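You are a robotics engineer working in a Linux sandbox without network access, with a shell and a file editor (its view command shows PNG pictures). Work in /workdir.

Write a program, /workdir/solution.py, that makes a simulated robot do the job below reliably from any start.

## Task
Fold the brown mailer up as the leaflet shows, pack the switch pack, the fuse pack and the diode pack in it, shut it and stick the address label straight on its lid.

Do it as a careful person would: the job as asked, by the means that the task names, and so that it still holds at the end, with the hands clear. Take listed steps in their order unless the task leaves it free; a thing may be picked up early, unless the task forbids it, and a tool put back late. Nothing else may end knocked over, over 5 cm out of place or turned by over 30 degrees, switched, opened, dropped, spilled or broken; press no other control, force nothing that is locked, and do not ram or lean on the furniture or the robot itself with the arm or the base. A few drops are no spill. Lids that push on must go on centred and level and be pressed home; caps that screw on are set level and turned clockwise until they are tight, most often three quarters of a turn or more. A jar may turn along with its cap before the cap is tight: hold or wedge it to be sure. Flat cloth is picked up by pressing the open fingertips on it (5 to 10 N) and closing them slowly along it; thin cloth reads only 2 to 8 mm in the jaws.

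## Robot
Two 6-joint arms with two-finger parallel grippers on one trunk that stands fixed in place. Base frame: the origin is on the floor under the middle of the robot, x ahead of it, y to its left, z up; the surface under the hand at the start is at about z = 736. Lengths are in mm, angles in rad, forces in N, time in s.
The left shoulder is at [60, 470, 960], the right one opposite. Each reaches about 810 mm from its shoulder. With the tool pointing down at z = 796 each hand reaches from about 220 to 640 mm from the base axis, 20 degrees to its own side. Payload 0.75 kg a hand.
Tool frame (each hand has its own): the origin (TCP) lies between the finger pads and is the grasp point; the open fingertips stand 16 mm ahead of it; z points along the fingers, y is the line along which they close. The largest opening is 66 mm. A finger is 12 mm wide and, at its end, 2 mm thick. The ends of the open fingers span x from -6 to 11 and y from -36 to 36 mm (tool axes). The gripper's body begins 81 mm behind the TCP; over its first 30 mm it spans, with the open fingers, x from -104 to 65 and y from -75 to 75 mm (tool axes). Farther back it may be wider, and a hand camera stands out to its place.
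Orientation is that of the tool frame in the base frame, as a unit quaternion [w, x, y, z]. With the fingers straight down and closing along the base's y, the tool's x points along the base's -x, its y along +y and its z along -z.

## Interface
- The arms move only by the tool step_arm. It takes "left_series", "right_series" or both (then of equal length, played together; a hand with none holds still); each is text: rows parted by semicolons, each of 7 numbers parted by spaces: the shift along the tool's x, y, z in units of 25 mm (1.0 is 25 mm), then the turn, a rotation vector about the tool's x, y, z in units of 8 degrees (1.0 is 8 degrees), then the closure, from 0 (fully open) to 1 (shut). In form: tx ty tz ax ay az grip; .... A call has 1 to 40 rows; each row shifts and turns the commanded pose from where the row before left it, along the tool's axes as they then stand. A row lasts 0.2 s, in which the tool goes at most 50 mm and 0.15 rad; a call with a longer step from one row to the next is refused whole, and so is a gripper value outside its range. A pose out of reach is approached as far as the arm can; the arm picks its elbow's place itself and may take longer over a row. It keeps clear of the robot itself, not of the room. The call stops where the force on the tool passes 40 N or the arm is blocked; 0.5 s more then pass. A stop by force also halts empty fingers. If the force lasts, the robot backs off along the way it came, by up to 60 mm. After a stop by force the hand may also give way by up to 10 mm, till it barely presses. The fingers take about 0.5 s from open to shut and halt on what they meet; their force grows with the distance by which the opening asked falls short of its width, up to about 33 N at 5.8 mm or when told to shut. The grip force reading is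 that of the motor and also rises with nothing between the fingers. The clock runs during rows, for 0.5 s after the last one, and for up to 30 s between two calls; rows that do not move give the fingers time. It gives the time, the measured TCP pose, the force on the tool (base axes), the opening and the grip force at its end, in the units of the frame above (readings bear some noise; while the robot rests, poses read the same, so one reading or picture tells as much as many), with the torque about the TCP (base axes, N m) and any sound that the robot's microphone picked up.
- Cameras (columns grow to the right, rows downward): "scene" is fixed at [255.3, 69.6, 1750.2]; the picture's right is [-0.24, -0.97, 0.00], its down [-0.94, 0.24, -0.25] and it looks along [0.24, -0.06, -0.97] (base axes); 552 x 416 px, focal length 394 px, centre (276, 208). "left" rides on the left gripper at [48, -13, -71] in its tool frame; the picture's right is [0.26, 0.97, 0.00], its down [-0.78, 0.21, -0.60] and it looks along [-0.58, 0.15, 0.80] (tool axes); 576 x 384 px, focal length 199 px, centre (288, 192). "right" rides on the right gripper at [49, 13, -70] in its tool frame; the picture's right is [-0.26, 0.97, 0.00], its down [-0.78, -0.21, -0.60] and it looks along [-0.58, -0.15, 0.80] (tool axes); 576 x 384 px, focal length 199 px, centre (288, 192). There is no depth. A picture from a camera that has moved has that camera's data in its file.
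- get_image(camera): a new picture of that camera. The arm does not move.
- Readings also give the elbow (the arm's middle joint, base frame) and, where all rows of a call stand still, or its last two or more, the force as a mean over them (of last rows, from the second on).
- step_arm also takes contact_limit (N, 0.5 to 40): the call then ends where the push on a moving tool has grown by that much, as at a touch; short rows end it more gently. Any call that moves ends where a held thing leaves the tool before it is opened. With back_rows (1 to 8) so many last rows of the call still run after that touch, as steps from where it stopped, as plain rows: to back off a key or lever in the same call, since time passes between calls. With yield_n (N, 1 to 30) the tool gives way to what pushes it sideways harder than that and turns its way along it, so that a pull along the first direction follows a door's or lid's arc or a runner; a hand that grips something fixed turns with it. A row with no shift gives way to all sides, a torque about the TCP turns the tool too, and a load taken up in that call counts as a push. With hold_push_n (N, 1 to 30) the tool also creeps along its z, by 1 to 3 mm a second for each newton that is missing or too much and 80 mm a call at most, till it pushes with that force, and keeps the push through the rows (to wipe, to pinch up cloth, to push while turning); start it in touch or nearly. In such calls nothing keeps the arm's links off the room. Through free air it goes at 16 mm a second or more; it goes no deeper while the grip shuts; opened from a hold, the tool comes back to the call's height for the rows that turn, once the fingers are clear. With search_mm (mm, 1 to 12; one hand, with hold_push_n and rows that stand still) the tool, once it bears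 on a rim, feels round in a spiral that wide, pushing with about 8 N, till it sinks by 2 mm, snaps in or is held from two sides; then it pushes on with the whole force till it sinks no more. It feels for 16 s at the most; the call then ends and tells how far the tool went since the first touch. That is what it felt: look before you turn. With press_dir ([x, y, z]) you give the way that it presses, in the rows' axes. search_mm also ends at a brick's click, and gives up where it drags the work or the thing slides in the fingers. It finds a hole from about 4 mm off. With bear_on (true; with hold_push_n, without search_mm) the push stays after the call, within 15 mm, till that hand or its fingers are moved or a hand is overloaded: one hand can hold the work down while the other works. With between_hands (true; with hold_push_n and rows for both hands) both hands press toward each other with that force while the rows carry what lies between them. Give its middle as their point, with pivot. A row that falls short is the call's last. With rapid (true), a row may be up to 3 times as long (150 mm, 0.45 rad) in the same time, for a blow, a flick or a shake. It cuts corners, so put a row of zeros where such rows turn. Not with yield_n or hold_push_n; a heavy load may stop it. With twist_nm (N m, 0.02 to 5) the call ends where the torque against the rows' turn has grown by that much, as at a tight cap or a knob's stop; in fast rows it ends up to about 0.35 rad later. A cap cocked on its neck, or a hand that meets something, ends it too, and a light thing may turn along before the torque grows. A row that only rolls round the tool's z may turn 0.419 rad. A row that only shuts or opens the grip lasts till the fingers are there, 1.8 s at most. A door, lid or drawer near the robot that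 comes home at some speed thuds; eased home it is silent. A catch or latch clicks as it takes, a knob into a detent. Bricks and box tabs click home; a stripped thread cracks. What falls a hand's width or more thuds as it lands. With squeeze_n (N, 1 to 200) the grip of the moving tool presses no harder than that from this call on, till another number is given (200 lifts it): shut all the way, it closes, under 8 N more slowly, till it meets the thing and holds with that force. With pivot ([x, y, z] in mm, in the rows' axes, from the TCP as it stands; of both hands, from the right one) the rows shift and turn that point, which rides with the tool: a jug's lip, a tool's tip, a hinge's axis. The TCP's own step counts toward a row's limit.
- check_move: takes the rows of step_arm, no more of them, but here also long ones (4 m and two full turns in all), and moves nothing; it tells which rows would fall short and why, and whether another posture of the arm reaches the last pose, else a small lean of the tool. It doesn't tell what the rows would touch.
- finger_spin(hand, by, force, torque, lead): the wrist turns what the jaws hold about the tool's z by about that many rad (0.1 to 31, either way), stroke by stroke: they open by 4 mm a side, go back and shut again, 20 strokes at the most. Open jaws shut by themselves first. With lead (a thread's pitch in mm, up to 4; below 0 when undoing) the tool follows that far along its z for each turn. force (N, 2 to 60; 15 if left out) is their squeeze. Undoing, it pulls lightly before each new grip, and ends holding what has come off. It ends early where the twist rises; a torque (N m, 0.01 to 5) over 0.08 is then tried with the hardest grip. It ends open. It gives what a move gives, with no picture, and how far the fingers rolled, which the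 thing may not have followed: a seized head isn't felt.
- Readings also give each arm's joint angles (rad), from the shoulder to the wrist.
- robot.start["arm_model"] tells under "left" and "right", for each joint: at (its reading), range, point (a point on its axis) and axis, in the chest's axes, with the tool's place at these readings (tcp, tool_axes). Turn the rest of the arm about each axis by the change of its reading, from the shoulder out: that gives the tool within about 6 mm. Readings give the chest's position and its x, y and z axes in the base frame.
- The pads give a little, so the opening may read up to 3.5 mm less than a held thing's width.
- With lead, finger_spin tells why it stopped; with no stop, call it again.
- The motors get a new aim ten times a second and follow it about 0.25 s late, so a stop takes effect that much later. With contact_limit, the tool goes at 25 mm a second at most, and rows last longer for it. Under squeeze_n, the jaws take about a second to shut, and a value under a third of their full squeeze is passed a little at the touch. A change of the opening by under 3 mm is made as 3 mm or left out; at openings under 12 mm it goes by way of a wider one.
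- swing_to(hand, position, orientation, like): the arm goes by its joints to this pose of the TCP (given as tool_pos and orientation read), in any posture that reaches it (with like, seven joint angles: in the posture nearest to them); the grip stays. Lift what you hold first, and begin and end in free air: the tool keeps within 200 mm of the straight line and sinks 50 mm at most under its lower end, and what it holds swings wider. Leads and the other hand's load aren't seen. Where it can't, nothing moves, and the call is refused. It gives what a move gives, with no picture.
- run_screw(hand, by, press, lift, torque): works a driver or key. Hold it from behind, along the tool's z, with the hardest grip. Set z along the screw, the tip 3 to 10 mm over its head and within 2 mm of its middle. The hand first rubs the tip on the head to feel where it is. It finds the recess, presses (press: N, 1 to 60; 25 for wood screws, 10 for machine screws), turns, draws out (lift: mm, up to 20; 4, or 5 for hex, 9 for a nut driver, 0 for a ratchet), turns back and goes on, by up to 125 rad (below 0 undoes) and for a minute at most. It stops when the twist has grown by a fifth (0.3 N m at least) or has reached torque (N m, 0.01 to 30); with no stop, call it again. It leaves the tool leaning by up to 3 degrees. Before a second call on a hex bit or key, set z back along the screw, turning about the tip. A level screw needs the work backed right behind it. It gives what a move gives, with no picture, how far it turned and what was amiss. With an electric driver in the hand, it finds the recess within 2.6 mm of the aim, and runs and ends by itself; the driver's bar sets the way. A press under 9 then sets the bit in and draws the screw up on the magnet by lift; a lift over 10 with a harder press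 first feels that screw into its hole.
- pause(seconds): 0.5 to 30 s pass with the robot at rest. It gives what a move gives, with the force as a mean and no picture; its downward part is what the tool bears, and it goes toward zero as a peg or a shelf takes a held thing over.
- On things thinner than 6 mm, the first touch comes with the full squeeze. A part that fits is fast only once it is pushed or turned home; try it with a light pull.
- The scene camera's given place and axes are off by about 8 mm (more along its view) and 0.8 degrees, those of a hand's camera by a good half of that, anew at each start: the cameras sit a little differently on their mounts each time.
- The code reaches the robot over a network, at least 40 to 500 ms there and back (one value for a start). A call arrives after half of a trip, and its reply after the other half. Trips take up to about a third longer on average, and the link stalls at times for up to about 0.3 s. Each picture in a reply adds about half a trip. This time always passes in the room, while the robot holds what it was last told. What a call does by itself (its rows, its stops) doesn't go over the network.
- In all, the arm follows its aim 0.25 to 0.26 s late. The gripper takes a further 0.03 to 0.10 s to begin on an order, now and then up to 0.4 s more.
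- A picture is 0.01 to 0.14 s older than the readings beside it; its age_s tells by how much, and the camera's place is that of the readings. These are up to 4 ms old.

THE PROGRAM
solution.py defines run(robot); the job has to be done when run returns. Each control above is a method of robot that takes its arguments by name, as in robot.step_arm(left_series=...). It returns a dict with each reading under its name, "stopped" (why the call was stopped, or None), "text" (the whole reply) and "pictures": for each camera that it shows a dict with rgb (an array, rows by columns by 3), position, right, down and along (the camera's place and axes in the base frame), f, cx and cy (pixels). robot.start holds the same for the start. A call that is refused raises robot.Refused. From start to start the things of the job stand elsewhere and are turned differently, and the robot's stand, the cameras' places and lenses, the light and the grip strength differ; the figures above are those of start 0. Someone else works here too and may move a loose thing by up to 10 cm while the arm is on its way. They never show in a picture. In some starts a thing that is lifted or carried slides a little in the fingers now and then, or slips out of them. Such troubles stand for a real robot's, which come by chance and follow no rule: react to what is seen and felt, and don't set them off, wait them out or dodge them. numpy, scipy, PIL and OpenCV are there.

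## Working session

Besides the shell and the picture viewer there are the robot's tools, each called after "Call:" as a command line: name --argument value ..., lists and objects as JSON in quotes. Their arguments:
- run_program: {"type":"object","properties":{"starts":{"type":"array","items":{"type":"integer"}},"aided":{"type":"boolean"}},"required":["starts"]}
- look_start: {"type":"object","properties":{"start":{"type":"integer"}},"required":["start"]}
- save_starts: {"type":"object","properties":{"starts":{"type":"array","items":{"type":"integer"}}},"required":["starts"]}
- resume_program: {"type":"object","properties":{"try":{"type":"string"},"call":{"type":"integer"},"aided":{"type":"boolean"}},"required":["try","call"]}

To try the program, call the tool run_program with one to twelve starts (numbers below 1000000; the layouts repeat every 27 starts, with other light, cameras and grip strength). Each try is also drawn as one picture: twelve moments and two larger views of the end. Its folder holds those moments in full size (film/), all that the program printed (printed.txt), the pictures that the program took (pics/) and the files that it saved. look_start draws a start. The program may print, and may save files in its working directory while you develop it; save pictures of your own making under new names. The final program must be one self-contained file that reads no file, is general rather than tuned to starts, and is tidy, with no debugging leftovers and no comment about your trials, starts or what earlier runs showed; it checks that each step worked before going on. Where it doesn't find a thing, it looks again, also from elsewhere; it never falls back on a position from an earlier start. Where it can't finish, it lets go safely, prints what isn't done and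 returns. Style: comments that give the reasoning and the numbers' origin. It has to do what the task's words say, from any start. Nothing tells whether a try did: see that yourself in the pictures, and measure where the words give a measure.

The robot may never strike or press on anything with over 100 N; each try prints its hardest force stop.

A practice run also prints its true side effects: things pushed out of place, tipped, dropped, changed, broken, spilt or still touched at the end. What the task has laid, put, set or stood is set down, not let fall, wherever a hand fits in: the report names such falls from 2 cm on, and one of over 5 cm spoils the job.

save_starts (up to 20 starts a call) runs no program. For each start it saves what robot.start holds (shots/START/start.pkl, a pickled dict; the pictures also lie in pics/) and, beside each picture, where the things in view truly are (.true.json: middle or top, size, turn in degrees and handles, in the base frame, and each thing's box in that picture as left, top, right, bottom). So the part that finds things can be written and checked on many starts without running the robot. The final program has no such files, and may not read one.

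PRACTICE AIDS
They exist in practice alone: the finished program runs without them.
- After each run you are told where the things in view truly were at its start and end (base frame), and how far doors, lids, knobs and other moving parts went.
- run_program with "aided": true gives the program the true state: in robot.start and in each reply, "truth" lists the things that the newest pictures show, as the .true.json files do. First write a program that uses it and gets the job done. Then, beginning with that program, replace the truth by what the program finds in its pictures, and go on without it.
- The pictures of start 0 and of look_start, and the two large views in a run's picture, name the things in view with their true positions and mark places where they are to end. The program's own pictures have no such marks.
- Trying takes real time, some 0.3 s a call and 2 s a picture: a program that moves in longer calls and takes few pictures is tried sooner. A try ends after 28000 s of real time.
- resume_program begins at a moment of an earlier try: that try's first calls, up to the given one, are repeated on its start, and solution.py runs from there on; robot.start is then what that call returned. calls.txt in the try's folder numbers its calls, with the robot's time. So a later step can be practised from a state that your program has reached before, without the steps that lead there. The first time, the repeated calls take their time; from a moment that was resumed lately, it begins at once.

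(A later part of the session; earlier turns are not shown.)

View /workdir/v/s.png

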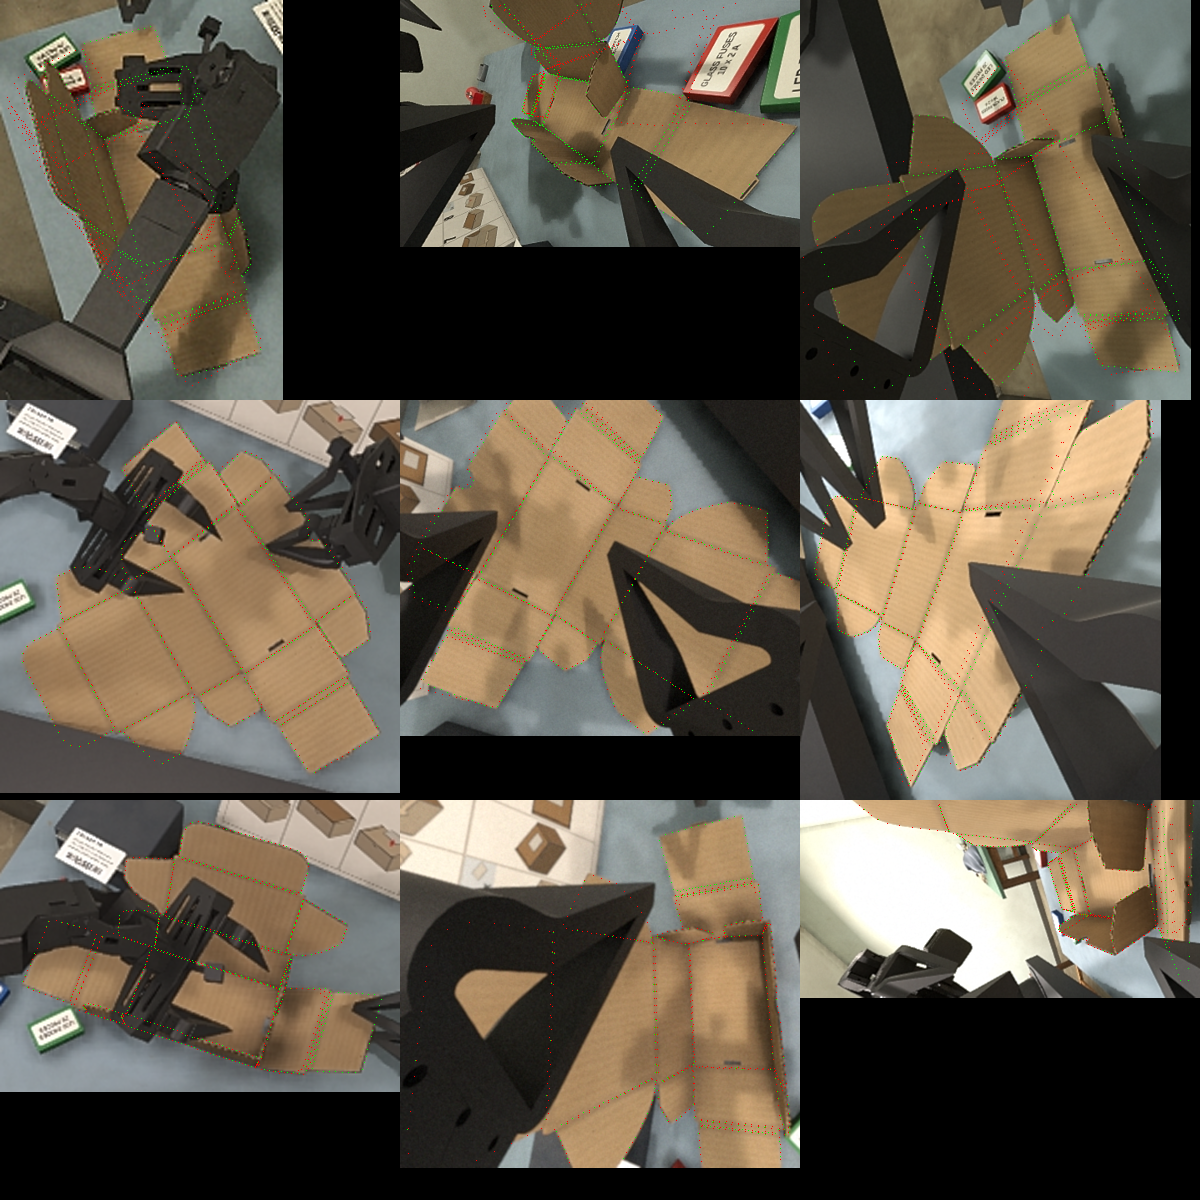

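```bash
cd /workdir; ./j.sh 101_start9 | head -24; cat /tmp/all.txt; ls /tmp/mock/*/log.txt -lt | head -2
```

```text
== 101_start9
51 112s scatter 0.49316407094751163 (309.0,-177.2)/156.4 745.1526013040859 M[306, -177, 746]/157/0 
51 tip blank up D D D D D @153 -> F16 B35 tip35
175 fold front wall t @187 -> F81 tip0
198 fold back wall t @211 -> B81
232 fold right back ear t @248 -> B74 RBe86
265 crease right wall top @269 -> Rt54
287 fold right front ear @291 -> RFe87
310 set right side up -> Rt34 Ri-2
314 600s SETBACK the mailer has moved.
318 set right side up @322 -> Ro38 Rt2
367 719s STOP stopped in row 18 (left hand): the force on the tool passed its limit at 40 N (the readings are from after the stop)
341 roll right side in t @357 -> B88 lid4 RBe89 RFe89 Ro89 Rt82 Ri87 Rw14 Lw16
369 721s SETBACK a move was cut short (stopped in row 18 (left hand): the force on the tool passed ).
372 roll right side in t @386 -> B82 RBe89 RFe89 Ro90 Rt74 Ri105 Lw3
412 816s   >> heard: click
404 press right side home @407 -> F88 B88 Rt82 Ri97
417 fold left back ear @421 -> F91 LBe85
438 crease left wall top @442 -> Lt50
459 fold left front ear @463 -> LFe93
506 984s STOP stopped in row 25 (right hand): the held thing left the tool; the commanded pose is now the measured one
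509 996s   >> heard: click
489 roll left side in @493 -> LBe90 LFe89 Lo90 Lt82 Li98
539 1056s pick_up switch pack L@[7,0,-7] az180 el71 r0 f0 w39.0
-rw-r--r-- 1 agent agent    0 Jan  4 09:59 /tmp/mock/9/log.txt
-rw-r--r-- 1 agent agent 3197 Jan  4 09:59 /tmp/mock/8/log.txt
```

```bash
cd /workdir; python3 - <<'E'
s=open('src/45_shape.py').read()
s=s[:s.index('def read_hinges')]+'''def read_hinges(views, mailer, loose, others=()):
    """Try the loose hinges over their whole range, and the others near where they are."""
    for bend in BENDS:
        if set(bend) <= {*loose, *others}:
            reach, price = (190, 0.1) if next(iter(bend)) in loose else (20, 1.0)
            trials = [(by, varied(mailer, bend, by) if by else mailer) for by in np.arange(-reach, reach + 1, 2.5)]
            mailer = max((likeness(views, trial) - price * min(SURPRISE, by ** 2 / 4), by, trial)
                         for by, trial in trials if trial)[2]
    return mailer


def read_mailer(views, guesses, loose=(), others=()):
    """Where the mailer is and what shape it has, starting from each guess.  Also gives its likeness.
    The first view is the scene camera's.  The views are left with the poses that fit best."""
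    cameras = [view.pose for view in views]

    def fitted(mailer):
        for view, camera in zip(views, cameras):
            view.pose = camera
        return fit_mailer(views, mailer, [name for name in (*loose, *others) if name in others or mailer.angles[name] > 8])

    def best(mailers):
        return max(mailers, key=lambda mailer: likeness(views, mailer))

    def located(mailer):
        # The silhouette can mislead where an arm hides much of it, so the old place is tried as well.
        _, found = search(views[0], mailer, 130, yaw_of(mailer.pose) + np.arange(-30, 31, 3))
        return best(fitted(fit_mailer([copy.copy(views[0])], start, (), (5, 3, 2))) for start in (mailer, found))

    mailer = fitted(best(fitted(read_hinges(views, fitted(located(guess)), loose)) for guess in guesses))
    mailer = fitted(read_hinges(views, mailer, loose, others))
    return mailer, likeness(views, mailer)
'''
s=s.replace("if all(-8 < angle < 125 for angle in angles.values())","if all(-8 < angle < 112 for angle in angles.values())")
open('src/45_shape.py','w').write(s)
exec(open('dev/ed.py').read())
sub('90',"{'bottom': 42, 'back wall': 42}","{'bottom': 38, 'back wall': 38, 'front wall': 8}")
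sub('90',"{top: 51}","{outer: 0, top: 51}")
sub('90',"{'back wall': 82}, past","{'back wall': 80, 'lid': 0}, past")
E
cat > dev/v3.py <<'E'
"""replay the looks of runs through read_mailer"""
from looks import *
import time
STEPS={s.name.replace('the ',''):s for s in [*tray_steps(set()),*lid_steps()]}
def err(M,T):
    f=lambda M,n:M.angles[n]+(M.angles[PANELS[n].parent] if 'inner' in n else 0)
    return {SHORT[n]:f(M,n)-f(T,n) for n in NAMES if 'top' not in n}
def replay(run,quiet=6):
    A=None; out=[]; lat=set(); prev=''; L=open(f'/workdir/runs/{run}/log.txt').read(); X=[]
    for o in looks(run):
        T=Mailer(*o['true']); app=f"@{o['n']} " in L
        M=Mailer(o['belief'][0],A); G=[M]; worked=()
        if o['inspect'] and o['step'] in STEPS:
            out_=STEPS[o['step']].outcome; worked=list(out_); G=[M.bent({k:M.angles[k]+s*(v-M.angles[k]) for k,v in out_.items()}) for s in (1,0,.5)]
        elif not app: continue
        lat|={s for s in SIDES if T.locked(s) and T.angles[f'{s} wall top']>78}
        fixed={n:90 for s in lat for n in held_by(s)}; G=[g.bent(fixed) for g in G]
        ok=lambda n:n not in fixed and 'inner' not in n
        loose=[n for n in worked if ok(n)]; others=[n for n in NAMES if ok(n) and n not in loose and (M.angles[n]>8 or n=='lid' and M.angles['back wall']>60)]
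        V=views(o); t=time.time(); M,s=read_mailer(V,G,loose,others); t=time.time()-t
        if worked: A=M.angles
        else:
            W=views(o); N,_=read_mailer(W,G); U=views(o); TT=fit_mailer(U,T.at(N.pose))
            tipof=lambda V,M:np.array([apply(inverse(M.pose)@v.pose,[0,20,95]) for v in V[1:]])
            X.append([max(map(abs,err(M,T).values())),max(map(abs,err(N,T).values())),norm(tipof(V,M)-tipof(U,TT)).max(),norm(tipof(W,N)-tipof(U,TT)).max()])
        d=inverse(T.pose)@M.pose; e=' '.join(f'{k}{v:+.0f}' for k,v in err(M,T).items() if abs(v)>quiet); key=[k for k,v in err(M,T).items() if abs(v)>quiet]
        out.append((o['n'],M.pose,M.angles,[v.pose for v in V],s,t,norm(d[:2,3]),app))
        if key and key!=prev or norm(d[:2,3])>6.5 or abs(yaw_of(d))>2.5 or s<50: print(run[-2:],o['n'],o['step'],'I'*o['inspect'],len(V),f's{s:.0f} d{norm(d[:2,3]):.0f}/{yaw_of(d):.0f}',e,flush=True)
        prev=key
    pickle.dump(out,open(f'/workdir/runs/{run}/replay.pkl','wb')); a=np.array([x[4:] for x in out]); print(run,len(a),'score',np.percentile(a[a[:,3]==0,0],[0,10,50]).round(),'time',a[:,1].sum().round(),'angle scan/plain, tip scan/plain',np.mean(X,0).round(1),np.max(X,0).round(1))
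if __name__=='__main__':
    for r in sys.argv[1].split(','): replay(r if '_' in r else f'101_start{r}',*map(int,sys.argv[2:]))
E
python3 build.py; OMP_NUM_THREADS=1 timeout 570 python3 dev/v3.py 6,2,3,5,9
```

```text
t6 510 crease left wall top I 3 s482 d3/-0 Li+6
101_start6 32 score [308. 312. 598.] time 41.0 angle scan/plain, tip scan/plain [2.9 2.5 1.1 1.2] [6.  6.4 4.7 4.6]
t2 160 fold front wall  2 s367 d7/-0 
101_start2 28 score [277. 392. 596.] time 38.0 angle scan/plain, tip scan/plain [2.6 3.  1.6 1.4] [4.3 4.4 7.1 3.9]
t3 316 roll right side in I 3 s445 d4/0 B+6
101_start3 24 score [445. 530. 727.] time 31.0 angle scan/plain, tip scan/plain [2.5 2.2 1.  0.9] [6.1 6.1 4.2 2.2]
t5 424 crease left wall top I 3 s483 d5/-0 Li-10
t5 446 fold left front ear I 3 s563 d2/-0 Lo+7 Li-11
101_start5 24 score [356. 475. 561.] time 32.0 angle scan/plain, tip scan/plain [3.8 3.7 1.7 1.1] [12.8 10.6  5.8  2.6]
t9 341 set right side up I 3 s623 d3/-0 Ri+7
t9 386 roll right side in  3 s324 d2/0 Ro+8 Ri-71
t9 489 fold left front ear I 3 s307 d3/0 Li-6
101_start9 34 score [307. 416. 524.] time 47.0 angle scan/plain, tip scan/plain [6.7 7.8 0.7 0.8] [71.4 70.7  2.   1.5]
```

```bash
cd /workdir; cat src/80_fetching.py; grep -n "look\|view" dev/mock.py; cat > dev/v5.py <<'E'
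from looks import *
import time
R=[]
for r in (2,3,5,6,9):
    for o in looks(f'101_start{r}')[::2]:
        if 'pack' in o['step'] or 'wing' in o['step']: break
        v=views(dict(o,cams=o['cams'][:1]))[0]; z=o['true'][0][2,3]
        for n in PACKS:
            t0=time.time(); s,p=spot_loose(v,n,z); t=o['things'].get(n) or last[n]; last={**globals().get('last',{}),n:t}
            R.append((s,norm(p[:2,3]-t['centre'][:2]),time.time()-t0,n in o['things']))
R=np.array(R); g=R[:,1]<14; print(len(R),g.sum(),np.percentile(R[g,0],[0,5,10,25,50]).round(2),np.sort(R[~g,0])[-14:].round(2),R[~g][R[~g,0].argsort()][-6:,[1,3]].round(),R[:,2].mean())
E
OMP_NUM_THREADS=1 python3 dev/v5.py
```

```text
# ---------------------------------------------------------------------------
# Fetching and packing
# ---------------------------------------------------------------------------

PACK_SQUEEZE = 12  # the packs are light cartons
SURE = 0.6  # a thing's picture correlates with its looks by more than this


class Packer(Handler):
    def anchor(self, name):
        return self.things[name] @ shift(-height_of(name) * Z)

    def errand(self, shape, name):
        """The delivery of a thing that has yet to be picked up.  That has its own cost, and needs room."""
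        def toll(arm, ways, stations):
            stroke = taking(name, ways)
            return (way_costs(self.room, arm, stroke, anchor[None]) / 2
                    + blocking(shape, stations, swept_balls(arm, stroke, slice(None), anchor)))

        anchor = self.anchor(name)
        return delivery(shape, name, taking(name, pack_grips() if name in PACKS else label_grips()).ways, toll)

    def fetch(self, name):
        """Slide the mailer to where it can take the thing, then pick that up with the grip that suits."""
        self.room.put_packs({other: pose for other, pose in self.things.items() if other != name})
        task = self.errand(self.shape, name)
        stroke = taking(name, task.strokes[0].ways)
        if any(way_costs(self.room, arm, stroke, self.anchor(name)[None]).min() < np.inf for arm in self.rig.arms):
            arm, stroke, way, _ = self.arrange(task)[0]
            self.pick_up(name, Part(arm, taking(name, some(stroke.ways, [way])), 0, self.anchor(name)))
        else:
            self.reposition(name, stroke)

    def pick_up(self, name, part):
        """The thing is looked at again from close by."""
        arm, rig, first = part.arm, self.rig, self.keys(part)[0]
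        self.travel({arm: (arm.solve(first.tool), first.gap), rig.other(arm): (PARKED, OPEN)})
        if name in PACKS:
            score, pose = spot_closely(rig.view(arm), name, ON_TABLE, part.anchor @ shift(PACK_HEIGHT * Z))
            if score < SURE:
                del self.things[name]
                raise Setback(f'the {name} is not where it was')
            part, rig.squeeze = part._replace(anchor=pose @ shift(-PACK_HEIGHT * Z)), PACK_SQUEEZE
        keys = self.keys(part)
        self.reach_in(part)
        rig.move(self.path(part, keys[2:3]))
        arm.load = Load(name, some(part.stroke.ways, [part.way]), width_of(name))
        rig.move(self.path(part, keys[3:4]))
        if arm.reading('gripper_width') > arm.load.width + 4:
            arm.load = None
            raise Setback(f'the {name} is askew in the hand')
        rig.move(self.path(part, keys[4:]))
        del self.things[name]

    def reposition(self, name, wanted):
        """Pick a pack up anyhow and set it down nearby, where the wanted stroke can take it."""
        old, stroke, room = self.anchor(name), taking(name, any_grips()), self.room
        spots = old @ lying(*self.random.normal(0, 50, (2, 2000)), 0, self.random.uniform(0, 360, 2000))
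        balls = moved_balls(spots, np.array([[0, 0, 0, 50.0]]))
        spots = spots[(room.clearance(balls) > 0) & (room.from_edge[room.cells(balls[:, 0])] > 45)]
        costs = np.array([way_costs(room, arm, stroke, old[None]) + way_costs(room, arm, stroke, spots)
                          + (way_costs(room, arm, wanted, spots).min(1) + Stations.apart(spots, old) / 100)[:, None]
                          for arm in self.rig.arms])
        if name not in PACKS or costs.min(initial=np.inf) == np.inf:
            raise Setback(f'the {name} is out of reach')
        arm, spot, way = np.unravel_index(costs.argmin(), costs.shape)
        pick, put = (Part(self.rig.arms[arm], stroke, way, anchor) for anchor in (old, spots[spot]))
        needed = np.vstack([swept_balls(*pick), swept_balls(*put)])[None]
        self.arrange(stow_pack(name, wanted.ways, lambda arm, ways, stations: blocking(self.shape, stations, needed)))
        self.pick_up(name, pick)
        self.set_down(put)

    def set_down(self, part):
        """The reverse of picking up."""
        arm, keys = part.arm, self.keys(part)[::-1]
        self.travel({arm: (arm.solve(keys[0].tool), arm.gap)})
        self.rig.move(self.path(part, keys[:4]).wait(0.6))
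        self.things[arm.load.name] = part.anchor @ shift(PACK_HEIGHT * Z)
        self.let_go(arm)
        self.rig.move(self.path(part, keys[4:]))

    def deliver(self, name):
        """Bring a pack or the label to its place, from wherever it has got to."""
        for _ in range(2):  # a pack may first have to be turned
            if name in self.things:
                self.fetch(name)
        for arm in self.rig.arms:
            if arm.load and name in PACKS:
                self.perform(self.engage(stow_pack(name, arm.load.grip, only(arm))))
                self.let_go(arm)
            elif arm.load:
                self.apply_label(arm)
        pose = self.find(name)
        if name == 'label' and name not in self.things:
            self.perform(self.engage(press_label(self.shape, inverse(self.mailer.pose) @ pose)))
        if name not in self.things:
            self.delivered.add(name)

    def views_of(self, targets):
        """Ever more pictures: from where the cameras are, then from above each target."""
        yield from map(self.rig.view, self.rig.arms)
        self.park()
        yield self.rig.view()
        for target, arm in itertools.product(targets, self.rig.arms):
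            for posture in self.viewpoints(arm, target, (200, 320), 60, (60, 88))[:1]:
                self.travel({arm: (posture, OPEN), self.rig.other(arm): (PARKED, OPEN)})
                yield self.rig.view(arm)

    def find(self, name):
        """Look for a thing at its place in or on the mailer, and else wherever it may lie about."""
        place = self.mailer.pose @ pack_place(name) if name in PACKS else self.mailer.frame['lid'] @ LABEL_PLACE
        around = [place[:3, 3] + offset for offset in (0, 160 * Y, 160 * X, -160 * Y, -160 * X)]
        for view in self.views_of(around):
            score, pose = spot_closely(view, name, ON_CARD, place)
            if score > SURE:
                return pose
            score, pose = spot_loose(view, name, self.rig.table_z)
            if score > SURE:
                self.things[name] = pose
                return pose
        raise Setback(f'the {name} is not in sight')

    def apply_label(self, arm):
        """The label may have shifted in the fingers, so the scene camera checks it while it hovers over the lid."""
        rig, grip = self.rig, arm.load.grip
        worker, presser = self.arrange(stick_label(self.shape, grip, only(arm)))
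        if not self.approach([worker]):
            raise Setback('the mailer has moved')
        meant = arm.tool() @ turn(X, -LABEL_SLOPE * grip.finger[0], TIP) @ inverse(grip.axes[0])
        score, found = spot_closely(rig.view(), 'label', ON_CARD, meant)
        if score < SURE:
            self.let_go(arm)
            raise Setback('the label is not in the hand')
        worker.stroke.ways.axes[worker.way] = inverse(found) @ meant @ grip.axes[0]
        self.take_hold(worker)
        self.travel({presser.arm: (presser.arm.solve(self.keys(presser)[0].tool), 0)})
        self.take_hold(presser)
        self.let_go(arm)
        rig.move(self.path(worker, self.keys(worker)[3:]))
        self.lift_off(presser.arm)
17:S.Bench.look=lambda s,*a,**k:None; S.Rig.view=lambda *a:None; S.spot_closely=lambda v,n,c,g,*a:(1,g); S.Arm.reading=lambda s,k:np.array(s.gap if 'grip' in k else [0,0,0.]); S.MOCK=True; S.save=lambda *a:None
507 404 [0.28 0.45 0.49 0.63 0.78] [0.45 0.45 0.45 0.46 0.46 0.46 0.47 0.47 0.47 0.47 0.48 0.51 0.52 0.55] [[105.   1.]
 [493.   1.]
 [380.   0.]
 [372.   1.]
 [461.   0.]
 [262.   0.]] 0.2671467618359146
```

```bash
cd /workdir; cat src/58_planning.py src/75_packing.py
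```

```text
# ---------------------------------------------------------------------------
# Planning: which arm, which way, and where the mailer has to lie for it
# ---------------------------------------------------------------------------
# A task is one stroke, or two for the two hands (the second mostly holds the
# mailer down).  A station is a pose of the mailer on the table.

# mismatch tells from the two hands' spots what it costs to use them together.
# lift is how far the holding hand raises its part of the mailer while the other gets underneath.
Task = namedtuple('Task', 'strokes mismatch lift', defaults=(lambda a, b: 0, 0))
# anchor is the frame in which the stroke is told, if that is not the mailer's.
Part = namedtuple('Part', 'arm stroke way anchor', defaults=[None])


def no_nearer_than(distance):
    return lambda a, b: np.where(norm(a - b) > distance, 0, np.inf)


def way_costs(room, arm, stroke, stations):
    """How awkward each way of the stroke is for the arm, by station and way; inf if it cannot be done."""
    wrists = np.array([apply(key.tool, -HAND * Z) for key in stroke.keys], np.float32)
    shoulders = apply(inverse(stations), arm.shoulder).astype(np.float32)
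    station, way = np.nonzero(np.all([norm(w - shoulders[:, None]) < 598 for w in wrists], 0))
    strain, before = np.zeros(len(way)), None
    balls = SPARSE[4 * stroke.picking:]  # to pick a thing up, the fingers have to come near it
    for key in stroke.keys:
        tool = stations[station] @ key.tool[way]
        q = arm.solve(tool)
        tip = apply(tool, fingertip(stroke.ways.finger[way], key.gap))
        # Each of these is 1 at its limit and 0 where there is room to spare.
        tight = [1 - joint_margin(q) / 0.12,
                 (35 - room.clearance(moved_balls(tool, hand_balls(key.gap)[balls]))) / 25,
                 (25 - trunk_gap(arm.shoulder, tool)) / 15,
                 (abs(q - (q if before is None else before)).max(-1) - 0.5) / 0.4,
                 (40 - room.from_edge[room.cells(tip)]) / 25 * (tip[:, 2] < room.table_z + 8) * (not stroke.picking)]
        strain = np.max([strain, *tight], 0)
        station, way, strain, before = (values[strain < 1] for values in (station, way, strain, q))
    costs = np.full((len(stations), len(stroke.ways.cost)), np.inf)
    # The arms were calibrated with the forearm rolled by up to 1.6 rad, and an arm that is
    # nearly straight has little say in how hard it pushes.
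    costs[station, way] = (stroke.ways.cost[way] + 4 * strain ** 2 + 0.3 * before[:, 3] ** 2
                           + 5 * np.maximum(0.9 - before[:, 2], 0) ** 2)
    if stroke.toll and len(way):
        station, way = np.unique(station), np.unique(way)
        costs[np.ix_(station, way)] += stroke.toll(arm, some(stroke.ways, way), stations[station])
    return costs


def holding_costs(room, arm, stroke, track):
    """The same for keeping hold from the start of a track up to each of its poses.  No joint may flip on the way."""
    costs = way_costs(room, arm, stroke, track)
    costs[1:][abs(np.diff(arm.solve(track[:, None] @ stroke.keys[2].tool), axis=0)).max(-1) > 0.6] = np.inf
    return np.maximum.accumulate(costs)


def swept_balls(arm, stroke, ways, station):
    """The room that the arm takes in the course of each of these ways."""
    keys = stroke.keys[::-1][::1 + len(stroke.keys) // 8]
    return np.concatenate([arm.balls(arm.solve(station @ key.tool[ways]), key.gap, SPARSE) for key in keys], -2)


def cheapest(costs, count):
    order = np.argsort(costs)[:count]
    return order[np.isfinite(costs[order])]


def pair_up(arms, task, costs, stations):
    """The cheapest ways that keep the arms clear of each other at all these stations.  Gives the cost and the parts."""
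    strokes = task.strokes
    # A little chance in the short list keeps it from being all of one kind.
    ways = [cheapest(c + np.random.default_rng(0).uniform(0, 3, len(c)), 100) for c in costs]
    if not all(map(len, ways)):
        return np.inf, None
    if len(strokes) == 1:
        return costs[0].min(), [Part(arms[0], strokes[0], costs[0].argmin())]
    total = (costs[0][ways[0], None] + costs[1][ways[1]]
             + task.mismatch(strokes[0].ways.spot[ways[0], None], strokes[1].ways.spot[ways[1]]))
    first, second = ([swept_balls(*part, station).astype(np.float32) for station in stations]
                     for part in zip(arms, strokes, ways))
    best = (np.inf, None)
    for k, row in enumerate(total):
        worth = np.flatnonzero(row < best[0])
        if len(worth):
            apart = np.min([balls_apart(a[k], b[worth]) for a, b in zip(first, second)], 0)
            row = row[worth] + np.where(apart > 10, 4 * np.maximum((35 - apart) / 25, 0) ** 2, np.inf)
            if row.min() < best[0]:
                best = (row.min(), list(map(Part, arms, strokes, (ways[0][k], ways[1][worth[row.argmin()]]))))
    return best


def has_room(room, task, stations):
    """Whether the mailer can go through the task's shapes at these stations."""
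    return np.all([room.crowding(key.shape, stations) < 1 for key in task.strokes[0].keys[2::3]], 0)


def cast_task(room, arms, task, station):
    """Share a task out among the arms.  Gives the cost and the parts."""
    if not has_room(room, task, station[None]):
        return np.inf, None
    return min((pair_up(order, task, [way_costs(room, *part, station[None])[0] for part in zip(order, task.strokes)],
                        [station]) for order in (arms, arms[::-1])), key=lambda option: option[0])


def drag_spots(shape):
    """Where fingertips can press the mailer to drag it: on small panels that lie flat on the table, or on the
    shut box.  Also gives how far apart two of them have to be to turn it, and a spot near its centre of mass."""
    if shape.shut:
        return rectangle_corners((130, 72), BOX_HEIGHT), 140.0, BOX_HEIGHT * Z
    spots = [shape.corners(name).mean(0) * LEVEL + CARD * Z for name in NAMES
             if shape.corners(name)[:, 2].max() < 6 and name.endswith(('ear', 'wing', 'er wall'))]
    return np.reshape(spots, (-1, 3)), 240.0, np.array([0, 80 if shape.angles['bottom'] > 5 else 25, CARD])


def hold_strain(room, arms, shape, stations):
    """Roughly how hard it is to shift and to turn the mailer at these stations: from 0 (easy) to 1 (impossible)."""
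    towing = np.full(len(stations), np.inf)
    for count, stroke, arm in itertools.product((4, 24), handles(shape), arms[::-1]):
        dear = towing > 3
        towing[dear] = np.minimum(towing[dear], way_costs(room, arm, stroke.thinned(count), stations[dear]).min(1, initial=np.inf))
    spots, spread, _ = drag_spots(shape)
    there = apply(stations[:, None], spots)
    left, right = np.maximum([(norm((there - shoulder) * LEVEL) - 600) / 60 for shoulder in SHOULDER.values()],
                             np.maximum((45 - room.from_edge[room.cells(there)]) / 25, 0.25))
    a, b = np.nonzero(norm(spots - spots[:, None]) > spread)
    turning = np.minimum(np.clip(towing / 6 - 0.5, 0, 1), np.maximum(left[:, a], right[:, b]).min(1, initial=1))
    return np.minimum(turning, np.minimum(left, right).min(1, initial=1)), turning


class Stations:
    """A grid of stations, and the shortest way to slide the mailer to each of them."""

    TICKS = np.arange(200, 621, 20.0), np.arange(-420, 161, 20.0), np.arange(0, 360, 10.0)
    LEVER = 2.5  # mm of sliding that a degree of turning counts as

    def __init__(self, room, arms, mailer, shunned=()):
        self.room, self.arms, self.start = room, arms, mailer.pose
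        x, y, yaw = np.meshgrid(*self.TICKS, indexing='ij')
        self.poses = lying(x, y, room.table_z, yaw).reshape(-1, 4, 4)
        self.crowding = np.concatenate([room.crowding(mailer, part) for part in np.array_split(self.poses, 30)])
        free, strains = self.crowding < 1, np.ones((2, x.size))
        strains[:, free] = np.maximum(self.crowding[free], hold_strain(room, arms, mailer.at(np.eye(4)), self.poses[free]))
        for pose in shunned:
            strains[1, self.apart(self.poses, pose) < 36] = 1
        toll, turning_toll = np.where(strains < 1, 1 + 30 * strains ** 2, np.inf)
        self.crowding = strains[0]
        index = np.arange(x.size).reshape(x.shape)
        links = []
        for step in itertools.product((-1, 0, 1), repeat=3):
            a, b = index.ravel(), np.roll(index, step, (0, 1, 2)).ravel()
            length = self.apart(self.poses[a], self.poses[b])
            tolls = np.maximum(turning_toll[a], turning_toll[b]) if step[2] else toll[b]
            links.append(np.c_[a, b, length * np.where(length > 0, tolls, 0)][length < 40])
        near = np.flatnonzero(self.apart(self.poses, self.start) < 36)
        links.append(np.c_[np.full(len(near), x.size), near, (self.apart(self.poses[near], self.start) + 1) * toll[near]])
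        a, b, length = np.concatenate(links).T
        use = np.isfinite(length) & (length > 0)
        graph = sparse.csr_matrix((length[use], (a[use].astype(int), b[use].astype(int))), (x.size + 1,) * 2)
        effort, self.previous = dijkstra(graph, indices=x.size, return_predecessors=True)
        self.effort = effort[:-1]

    @classmethod
    def apart(cls, a, b):
        return np.hypot(norm(a[..., :2, 3] - b[..., :2, 3]), cls.LEVER * wrap(yaw_of(a) - yaw_of(b)))

    @classmethod
    def in_steps(cls, track, step):
        return np.concatenate([track[:1]] + [between(a, b, np.linspace(0, 1, int(cls.apart(a, b) / step) + 2)[1:])
                                             for a, b in zip(track, track[1:])])

    def track(self, goal):
        """The poses on the way from the start to a station."""
        if goal == len(self.poses):
            return self.start[None]
        return np.concatenate([self.track(self.previous[goal]), self.poses[[goal]]])

    def best_for(self, tasks, random):
        """A station that serves the first of the tasks and as many as possible of those after it."""
        open_to = np.flatnonzero(np.isfinite(self.effort))
        stations = random.permutation(open_to)[:1500]
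        costs = self.effort[stations] / 200 + 6 * self.crowding[stations] ** 2
        rounds = []
        for task in tasks:
            alone = np.array([[way_costs(self.room, arm, stroke.thinned(60), self.poses[stations]).min(1, initial=np.inf)
                               for stroke in task.strokes] for arm in self.arms])
            costs = costs + (alone[:, 0] + alone[::-1, 1:].sum(1)).min(0)
            keep = cheapest(costs, 600)
            keep = keep[has_room(self.room, task, self.poses[stations[keep]])][:400] if len(keep) else keep
            if not len(keep):
                break
            stations, costs = stations[keep], costs[keep]
            rounds.append((task, stations, costs))
        # So far each arm was taken by itself; the best few stations now have to pass the full test.
        served = {}
        for _, stations, _ in rounds:
            for station in stations[[k * k for k in range(8) if k * k < len(stations)]]:
                if station not in served:
                    costs = (cast_task(self.room, self.arms, task, self.poses[station])[0] for task, _, _ in rounds)
                    gains = np.cumsum([9 - cost for cost in itertools.takewhile(np.isfinite, costs)])
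                    served[station] = max(gains, default=-np.inf) - self.effort[station] / 200 - 6 * self.crowding[station] ** 2
        if max(served.values(), default=-np.inf) == -np.inf:
            raise Setback('there is no place on the table where the arms can do this')
        return max(served, key=served.get)
# ---------------------------------------------------------------------------
# The packs and the label
# ---------------------------------------------------------------------------
# A grip is the tool's pose in the frame of a thing, which lies in the middle
# of its top.  Grips take the place of the axes in a stroke's ways.

TRAY = Mailer().bent({name: 90 for name in NAMES if 'wall' in name or 'ear' in name})
# The packs go in side by side, in this order, and close together, as the lid's wings need the room at both ends.
# For each: the x at which it enters, the x at which it ends, and how far above the floor it is let go.
# No finger fits between two packs, so the tips stay just above the neighbour's top.
PACK_PLACES = {'switch pack': (-28, -28, 0), 'fuse pack': (16, -5, 8), 'diode pack': (34, 34, 8)}
# Where the leaflet has the label, on the outside of the lid.
LABEL_PLACE = turn(X, 180, (0, 82, 0)) @ shift(18 * X)
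LABEL_SLOPE = 13  # of the hand that takes the label; any flatter, and it would meet the table


def grips(spots, azimuths, elevations, rolls):
    ways = all_ways(spots, azimuths, elevations, rolls)
    return ways._replace(axes=placed(ways.axes, TIP, ways.spot), finger=np.where(ways.axes[:, 2, 1] > 0, -1, 1))


def pack_grips():
    """Across the pack, leaning along it: in the box the hand has to lean away from the lid."""
    return grips([(x, 0, -7) for x in (-14, -7, 0, 7, 14)], (0, 180), (67, 71, 75, 79, 83), [0])


def any_grips():
    """Across the pack, leaning far along it or a little to its side."""
    ways = grips([(0, 0, -10)], range(0, 360, 90), (55, 65, 75, 85), range(0, 360, 90))
    return some(ways, abs(ways.axes[:, 1, 1]) > 0.95)


def label_grips():
    """On the edge that overhangs the feeder."""
    ways = grips([(x, -14, 0) for x in (-26, 0, 26)], np.arange(-150, -29, 15), [LABEL_SLOPE], (90, 270))
    return some(ways, abs(ways.spot[:, 0] + 34 * ways.axes[:, 0, 2]) < 13)


def height_of(name):
    return PACK_HEIGHT if name in PACKS else LABEL_HEIGHT


def width_of(name):
    return PACKS[name][1] if name in PACKS else 0.0


def taking(name, ways):
    """Pick a thing up.  This is told in a frame on the table under it.  The label is drawn off its feeder forward."""
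    width, pose = width_of(name), shift(height_of(name) * Z)
    away = 10 * Z if name in PACKS else 14 * Z - 12 * Y

    def keys_for(shape, ways):
        around = Key(pose @ ways.axes, width + 22, shape, speed=30)
        held = around._replace(gap=max(width - 8, 0), wait=1.4)
        clear = held._replace(tool=shift(away) @ held.tool, wait=0.0)
        return [backed_off(around, 55, 5), backed_off(around, 18, 0), around, held, clear, backed_off(clear, 0, 40)]

    return Stroke(Mailer(shift(1e4 * X)), ways._replace(cost=np.zeros(len(ways.cost))), keys_for, picking=True)


def pack_place(name):
    return lying(PACK_PLACES[name][1], 4, CARD + PACK_HEIGHT, 90)


def either_way(ways):
    """Each grip twice: follow is by how much the thing is turned where it ends."""
    turns = np.repeat([0, 180], len(ways.cost))
    return some(ways, np.tile(np.arange(len(ways.cost)), 2))._replace(follow=turns, cost=np.zeros(len(turns)))


def stow_pack(name, ways, toll):
    """Lower a pack into the box and move it to its place, which pushes its neighbour along."""
    width, (entry, end, hover) = width_of(name), PACK_PLACES[name]
    walls = [f'{side} {part}' for side in SIDES for part in ('wall top', 'inner wall')]

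    def keys_for(shape, ways):
        down = Key(shift(hover * Z) @ pack_place(name) @ turn(Z, ways.follow) @ ways.axes, width - 8, shape, walls, 20)
        entered = down._replace(tool=shift((entry - end) * X) @ down.tool)
        free = down._replace(gap=width + 6, wait=0.8)
        return [backed_off(entered, 45, 45 - hover), backed_off(entered, 0, 22 - hover), entered, down, free,
                backed_off(free, 0, 20)._replace(speed=40), backed_off(free, 45, 45)._replace(gap=OPEN)]

    return Task([Stroke(TRAY, either_way(ways), keys_for, toll=toll)])


def stick_label(shape, ways, toll):
    """Lay the label on the lid, far edge first, so steeply that the lower finger clears the box.  The other
    hand presses it on, well away from the fingers that hold it.  Then these let go and slide out."""
    def keys_for(shape, ways):
        place = shape.frame['lid'] @ LABEL_PLACE @ turn(Z, ways.follow)
        down = Key(place @ shift(4 * Z) @ ways.axes @ turn(X, -14 * ways.finger, TIP), 0, shape, NAMES, 12, wait=0.4)
        free = down._replace(tool=down.tool @ shift(-7 * np.outer(ways.finger, Y)), gap=14.0)
        out = free._replace(tool=shift(-30 * unit(free.tool[:, :3, 2] * LEVEL)) @ free.tool, wait=0.0)
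        return [backed_off(down, 0, 50), backed_off(down, 0, 26), down, free, out, backed_off(out, 50, 20)]

    ways, place = either_way(ways), shape.frame['lid'] @ LABEL_PLACE
    # Upside down the label is as straight, but it is better if it reads like the print on the lid.
    ways = ways._replace(spot=apply(place @ turn(Z, ways.follow) @ ways.axes, TIP), cost=ways.follow / 60)
    spots = apply(place, [(x, y, 0) for x in (-22, 0, 22) for y in (-14, 14)])
    return Task([Stroke(shape, ways, keys_for, toll=toll), pressing(shape, spots, push=-8 * Z)], no_nearer_than(27))


def press_label(shape, pose):
    """Dab the label down all over; rubbing would drag the box along."""
    spots = apply(pose, [(x, y, 0) for x in (0, 14, 28, -14, -28) for y in (0, 16, -16)])

    def keys_for(shape, ways):
        dabs = [Key(touching(ways.axes, 1, 0, spot, -Z), 0, shape, speed=25, push=-7 * Z, wait=0.4) for spot in spots]
        hops = [key for dab in dabs for key in (backed_off(dab, 0, 8), dab, backed_off(dab, 0, 8))]
        return [backed_off(dabs[0], 20, 25), *hops, backed_off(dabs[0], 60, 10)._replace(gap=OPEN)]

    return Task([Stroke(shape, all_ways(spots[:1], ALL_ROUND[::2], (54, 68, 80), UPPER_ROLLS), keys_for)])


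def delivery(shape, name, ways, toll):
    return stow_pack(name, ways, toll) if name in PACKS else stick_label(shape, ways, toll)


def only(chosen):
    """A toll that leaves a stroke to one arm."""
    return lambda arm, ways, stations: 0 if arm is chosen else np.inf


def blocking(shape, stations, balls):
    """By station and set of balls: inf where the mailer is in their way, else 0."""
    balls = moved_balls(inverse(stations)[:, None], balls.reshape(-1, 4)).reshape(len(stations), *balls.shape)
    return np.where((shape.distance(balls[..., :3]) - balls[..., 3]).min(-1) > 20, 0, np.inf)
```

```bash
cd /workdir; grep -n "^Load" -B2 src/35_arms.py; python3 - <<'E'
exec(open('dev/ed.py').read())
s=open('src/45_shape.py').read()
s=s[:s.index('def read_hinges')]+'''def read_hinges(views, mailer, worked, others=(), doubt=0):
    """Try the hinges that were worked on over their whole range, and the others within the doubt of where they are."""
    for bend in BENDS:
        if set(bend) <= {*worked, *others}:
            reach, price = (ANY_ANGLE, 0.1) if next(iter(bend)) in worked else (doubt, 1.0)
            trials = [(by, varied(mailer, bend, by) if by else mailer) for by in np.arange(-reach, reach + 1, 2.5)]
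            mailer = max((likeness(views, trial) - price * min(SURPRISE, by ** 2 / 4), by, trial)
                         for by, trial in trials if trial)[2]
    return mailer


def creased(mailer, names):
    """Those of the hinges that are not simply flat.  Once it is raised, the lid bends under its weight."""
    return [name for name in names if mailer.angles[name] > 8 or (name == 'lid' and mailer.angles['back wall'] > 60)]


def read_mailer(views, guesses, worked=(), others=(), doubt=0):
    """Where the mailer is and what shape it has, starting from each guess.  Also gives its likeness.
    The first view is the scene camera's.  The views are left with the poses that fit best."""
    cameras = [view.pose for view in views]

    def fitted(mailer):
        for view, camera in zip(views, cameras):
            view.pose = camera
        return fit_mailer(views, mailer, creased(mailer, [*worked, *others]))

    def best(mailers):
        return fitted(max(map(fitted, mailers), key=partial(likeness, views)))

    def located(mailer):
        # The silhouette can mislead where an arm hides much of it, so the old place is tried as well.
        _, found = search(views[0], mailer, 130, yaw_of(mailer.pose) + np.arange(-45, 46, 3))
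        return best(fit_mailer([copy.copy(views[0])], start, (), (5, 3, 2)) for start in (mailer, found))

    mailer = best(read_hinges(views, located(guess), worked) for guess in guesses)
    mailer = fitted(read_hinges(views, mailer, worked, others, doubt))
    return mailer, likeness(views, mailer)
'''
s=s.replace("SURPRISE = 40.0\n","SURPRISE = 70.0\nANY_ANGLE = 190\n")
open('src/45_shape.py','w').write(s)

s=open('src/60_bench.py').read()
s=s[:s.index('    def look(self')]+'''    def look(self, *arms, guesses=(), **hinges):
        """Bring the mailer and the loose packs up to date from the scene camera and these
        arms' cameras.  Gives how well the pictures bear the mailer's shape out."""
        for arm in self.rig.arms:
            arm.foot = arm.usual_foot
        views = [self.rig.view(arm) for arm in (None, *arms)]
        self.mailer, fit = read_mailer(views, guesses or [self.mailer], **hinges)
        # What is left of an arm's errors in this posture shows in how far its camera had to give.
        for arm, view in zip(arms, views[1:]):
            arm.foot = view.pose @ inverse(arm.tool() @ arm.mount) @ arm.foot
        for name in PACKS.keys() & self.things.keys():
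            score, pose = spot(views[0], name, ON_TABLE, self.things[name][:3, 3], 140, range(0, 180, 10), 3)
            if score > SURE:
                self.things[name] = pose
        self.room.put_packs(self.things, self.wanted)
        return fit

    def aim_at(self, arm, names):
        """Bring a hand's camera to a place nearby that shows these panels well.  Tells whether there is one."""
        rim = apply(self.mailer.frames[EDGE_PANEL], EDGE_POINT - EDGE_NORMAL)[np.isin(NAMES, names)[EDGE_PANEL] & (EDGE_HINGE < 0)]
        postures = self.viewpoints(arm, rim.mean(0), (190, 340), 60, (35, 70))
        if arm.load or not len(postures):
            return False
        eyes = (arm.tool(postures) @ arm.mount)[:, :3, 3]
        hidden = np.array([(self.mailer.cast(eye, rim)[1] < -3).mean() for eye in eyes])
        costs = norm(postures - arm.q) + 4 * hidden + norm(eyes - rim.mean(0)) / 200
        self.travel({arm: (postures[costs.argmin()], OPEN)})
        return True

    def inspect(self, outcome, thorough=False):
        """See how far these hinges have got toward the outcome.  A thorough look takes none of the others for granted."""
        square = {name: 90 for side in self.latched for name in held_by(side)}
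        mailer = self.mailer = self.mailer.bent(square)
        guesses = [mailer.bent({name: share * angle + (1 - share) * mailer.angles[name] for name, angle in outcome.items()})
                   for share in ((1, 0, 0.5) if outcome else [0])]
        free = [name for name in NAMES if name not in square and not name.endswith('inner wall')]
        worked, others = ([name for name in free if (name in outcome) == wanted] for wanted in (True, False))
        self.mailer, shown = guesses[thorough and bool(outcome)], list(outcome) or NAMES
        middle = self.mailer.corners(shown[0]).mean(0)
        arms = sorted(self.rig.arms, key=lambda arm: -norm(arm.tool()[:3, 3] - middle))
        arms = [arm for arm in arms if self.aim_at(arm, shown)]
        return self.look(*arms, guesses=guesses, worked=worked, others=others if thorough else creased(mailer, others),
                         doubt=ANY_ANGLE if thorough else 20)
'''
open('src/60_bench.py','w').write(s)
sub('60',"        self.delivered = set()\n","        self.wanted = None  # the one of them that is being fetched\n        self.delivered = set()\n")
sub('80',"SURE = 0.6  # a thing's picture correlates with its looks by more than this\n","")
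sub('50',"(0.9, 0.62, 0.42)\n","(0.9, 0.62, 0.42)\nSURE = 0.6  # a thing's picture correlates with its looks by more than this, and nothing else does\n")
sub('80',"        self.room.put_packs({other: pose for other, pose in self.things.items() if other != name})\n","        self.wanted = name\n        self.room.put_packs(self.things, name)\n")
sub('50','''    def put_packs(self, poses):
        plan = np.zeros(self.places.shape[:2], bool)
        for name in PACKS.keys() & poses.keys():
            plan |= self.polygon(apply(poses[name], rectangle_corners(PACKS[name])))
        self.layers['packs'] = (self.distances(plan), self.table_z + PACK_HEIGHT)
''','''    def put_packs(self, poses, wanted=None):
        """The mailer keeps clear of all packs, the hands only of those that they are not after."""
        for layer, names in (('all packs', set(PACKS)), ('packs', set(PACKS) - {wanted})):
            plan = np.zeros(self.places.shape[:2], bool)
            for name in names & set(poses):
                plan |= self.polygon(apply(poses[name], rectangle_corners(PACKS[name])))
            self.layers[layer] = (self.distances(plan), self.table_z + PACK_HEIGHT)
''')
sub('50',"for name in layers or self.layers):","for name in layers or self.layers.keys() - {'all packs'}):")
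sub('50',"self.clearance(rim, ('packs',))","self.clearance(rim, ['all packs'])")

sub('65','''        before = self.mailer
        self.look(*firsts)
        return (Stations.apart(before.pose, self.mailer.pose) < 12
                and all(abs(before.angles[name] - self.mailer.angles[name]) < 10 for name in NAMES))

    def engage(self, task, later=(), together=0):
        """Make ready for a task.  Gives the arms' parts."""
        parts = self.arrange(task, later, together)
        if not self.approach(parts):
            raise Setback('the mailer has moved')
        return parts
''','''        before = self.mailer.pose
        self.look(*firsts)
        return Stations.apart(before, self.mailer.pose) < 12

    def engage(self, task, later=(), together=0):
        """Make ready for a task.  Gives the arms' parts."""
        for later in itertools.tee(later):
            parts = self.arrange(task, later, together)
            if self.approach(parts):
                return parts
        raise Setback('the mailer keeps moving')
''')
sub('65',"Tells whether the mailer is still as it was.","Tells whether the mailer is still where it was.")
s=open('src/65_handling.py').read()
a=s.index('    def recover(self)'); b=s.index('    def perform(')
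s=s[:a]+'''    def get_clear(self):
        """From wherever a setback has left the hands: let go of the card and park."""
        for attempt in range(4):
            try:
                for arm in self.rig.arms:
                    tip = apply(arm.tool(), TIP)
                    if attempt or self.mailer.distance(tip) < arm.gap / 2 + 25 or tip[2] < self.rig.table_z + 40:
                        # Fingers that lie on the table have no room to open.
                        self.lift_off(arm, gap=None if arm.load or tip[2] < self.rig.table_z + 20 else max(arm.gap, 20))
                return self.park()
            except Setback as trouble:
                print(f'While getting clear: {trouble}.')
        raise GiveUp('the hands cannot get clear')

    def recover(self, outcome):
        """Get clear and look afresh, first from above and then from close by."""
        self.get_clear()
        if self.look() < 0:
            found = search(self.rig.view(), self.mailer, 250, range(0, 360, 4))[1]
            self.look(guesses=[self.mailer, found])
        self.inspect(outcome, thorough=True)

'''+s[b:]
open('src/65_handling.py','w').write(s)

sub('35',"Load = namedtuple('Load', 'name grip width')","Load = namedtuple('Load', 'name grip width origin')")
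sub('35',"name, arm.load = arm.load.name, None","name, arm.load, self.squeeze = arm.load.name, None, FULL_SQUEEZE")
sub('80',"[part.way]), width_of(name))","[part.way]), width_of(name), part.anchor)")
sub('80','''            arm.load = None
            raise''','''            self.let_go(arm)
            rig.move(Path(arm).wait(0.8, gap=keys[2].gap))
            raise''')

s=open('src/90_job.py').read()
s=s[:s.index('class Job')]+'''class Job(Packer):
    def __init__(self, robot):
        super().__init__(robot)
        self.tries = Counter()
        self.attempted = {}  # the outcome of a stroke that was begun and has not been seen to work

    def steps_left(self):
        steps = [*tray_steps(self.latched), *(self.carrying(f'pack the {name}', name) for name in PACK_PLACES),
                 *lid_steps(), self.carrying('stick the label on', 'label')]
        laden = any(arm.load for arm in self.rig.arms)
        return [step for step in steps if not step.done(self.mailer or Mailer()) and (step.action or not laden)]

    def carrying(self, title, name):
        return Step(title, partial(self.errand, name=name), {}, lambda shape: name in self.delivered, partial(self.deliver, name))

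    def fold(self, step, following):
        def later(shape):
            for other in following:
                yield other.task(shape)
                shape = shape.bent(other.outcome)

        task = step.task(self.shape)
        # Neither the tipped blank nor the shut box is easy to move, so the step after these is provided for at once.
        parts = self.engage(task, later(self.shape.bent(step.outcome)), together=step.task in (tip_up, shut_lid))
        clicks, angles, self.attempted = self.rig.clicks, self.mailer.angles, step.outcome
        self.perform(parts, task.lift)
        self.mailer = self.mailer.bent(angles)  # a wall that was held upright sinks back
        if self.inspect(step.outcome) < 0:
            raise Setback('the mailer does not look as expected')
        for side in SIDES:
            # A tab that is home already makes no click, however often it is pressed.
            home = self.rig.clicks > clicks or self.tries[f'press the {side} side home'] > 1
            if home and f'{side} inner wall' in step.outcome and self.mailer.slope(f'{side} inner wall') > 235:
                self.latched.add(side)
                self.mailer = self.mailer.bent(step.outcome)
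        if not step.done(self.mailer):
            raise Setback('it has not worked')
        self.attempted = {}

    def work(self):
        upset = False
        while steps := self.steps_left():
            step = steps[0]
            try:
                if upset:
                    self.recover(self.attempted)
                    self.attempted, upset = {}, False
                    continue
                self.count(step.name)
                if step.action:
                    step.action()
                else:
                    self.fold(step, steps[1:])
            except Setback as trouble:
                print(f'While trying to {step.name}: {trouble}.')
                if upset:
                    self.count('recover')
                upset = True

    def count(self, name):
        self.tries[name] += 1
        if self.tries[name] > TRIES:
            raise GiveUp(f'{TRIES} tries to {name} have failed')

    def set_up(self):
        """At the start the hands hang high above the table, so they can go straight to their parking places."""
        self.rig.move(*[Path(arm).through(joint_line(arm.q, PARKED)) for arm in self.rig.arms])
        while True:
            self.count('calibrate')
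            try:
                return self.calibrate()
            except Setback as trouble:
                print(f'While calibrating: {trouble}.')
                if self.room:
                    self.get_clear()

    def finish(self):
        """Put back what is still in a hand, get clear and tell what is left undone."""
        try:
            for arm in self.rig.arms:
                if arm.load:
                    self.set_down(Part(arm, taking(arm.load.name, arm.load.grip), 0, arm.load.origin))
            if self.room:
                self.get_clear()
        except (Setback, GiveUp) as trouble:
            print(f'While finishing: {trouble}.')
        left = [step.name for step in self.steps_left()]
        print('Not done: ' + ', '.join(left) + '.' if left else 'The mailer is packed, shut and labelled.')


def run(robot):
    job = Job(robot)
    try:
        job.set_up()
        job.work()
    except (Setback, GiveUp, robot.Refused) as trouble:
        print(f'Giving up: {trouble}.')
    finally:
        job.finish()
'''
s=s.replace("rolled = dict.fromkeys((outer, top, inner, back, front, 'back wall', 'front wall'), 90)","rolled = dict.fromkeys(held_by(side), 90)")
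open('src/90_job.py','w').write(s)
E
cat build.py dev/mock.py; cat /tmp/all.txt; python3 - <<'E'
import sys; sys.path[:0]=['/workdir/dev','/workdir']
import os; print(open('/workdir/runs/039_start19/log.txt').read()[:600]); print(len(os.listdir('/workdir/runs/039_start19/pics')))
E
grep -h scatter runs/039_*/log.txt | awk '{printf "%.2f ",$4}'
```

```text
19-Row = namedtuple('Row', 'q gap push')
20-# What a hand carries, how it holds it, and how wide that is between the fingers.
21:Load = namedtuple('Load', 'name grip width')
"""python3 build.py [devtail.py]: concatenates src/*.py into lib.py and, with a tail or 'final', solution.py"""
import glob,sys
text='\n\n'.join(open(f).read() for f in sorted(glob.glob('/workdir/src/*.py')))
open('/workdir/lib.py','w').write(text)
if len(sys.argv)>1:
    tail='' if sys.argv[1]=='final' else '\n\n'+open('/workdir/dev/hooks.py').read()+'\n\n'+''.join(open(f).read() for f in sys.argv[1:])
    compile(text+tail,'solution.py','exec'); open('/workdir/solution.py','w').write(text+tail)
"""dry run of solution.py from a saved state, without physics or pictures: python3 dev/mock.py [state]"""
import sys,os,gzip,pickle; sys.path.insert(0,os.environ.get('SOLDIR','/workdir'))
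os.makedirs('/tmp/mock',exist_ok=True); os.chdir('/tmp/mock')
import solution as S, numpy as np
f=sys.argv[1] if len(sys.argv)>1 else open('/workdir/dev/resume.txt').read().split()[0]
st=pickle.load(gzip.open(f'/workdir/runs/{f}.gz' if '/' in f else f'/workdir/mock/{f}.gz'))
d='/tmp/mock/'+f.replace('/','_'); os.makedirs(d,exist_ok=True); os.chdir(d)
os.environ['STATE']=f
class R:
    start=st['arms'][0]['reply']; Refused=KeyError
def move(self,*paths,**k):
    for p in paths:
        if p.rows:
            for r in p.rows: p.arm.command(r)
    S.SPY.t+=.2*max([len(p.rows) for p in paths],default=0)+1; S.SPY.n+=1; self.clicks+=1
S.Rig.move=move; S.Rig.settle=lambda *a,**k:None; S.Rig.pause=lambda *a:None; S.Arm.joints=lambda s:s.q
S.Bench.look=lambda s,*a,**k:None; S.Rig.view=lambda *a:None; S.spot_closely=lambda v,n,c,g,*a:(1,g); S.Arm.reading=lambda s,k:np.array(s.gap if 'grip' in k else [0,0,0.]); S.MOCK=True; S.save=lambda *a:None
try: S.run(R)
except SystemExit: pass
print(open('log.txt').read(),end='')
51 105s scatter 5.442910392970648 (361.9,-236.8)/-94.2 744.2633901140777 M[368, -236, 746]/-94/0 
51 105s SAVED cal
51 105s step 0 [40]
55 116s look (361.6,-236.9)/-94.1 M[368,-236,746]/-94/0 
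66 130s drag (300.0,-240.0)/-140.0
69 130s look (310.0,-224.5)/-116.3 M[317,-224,746]/-116/0 
88 150s drag (320.0,-260.0)/-140.0
91 150s look (320.3,-260.1)/-137.2 M[327,-260,746]/-137/0 
102 165s drag (340.0,-260.0)/-140.0
105 165s look (337.4,-261.0)/-139.2 M[344,-260,746]/-139/0 
108 173s engage R@[-55,-58,3] az-180 el90 r360
116 192s look (346.9,-273.2)/-137.5 M[359,-283,776]/-138/1 F-3 Ro-3
116 192s
146
0.56 5.44 0.80 
```

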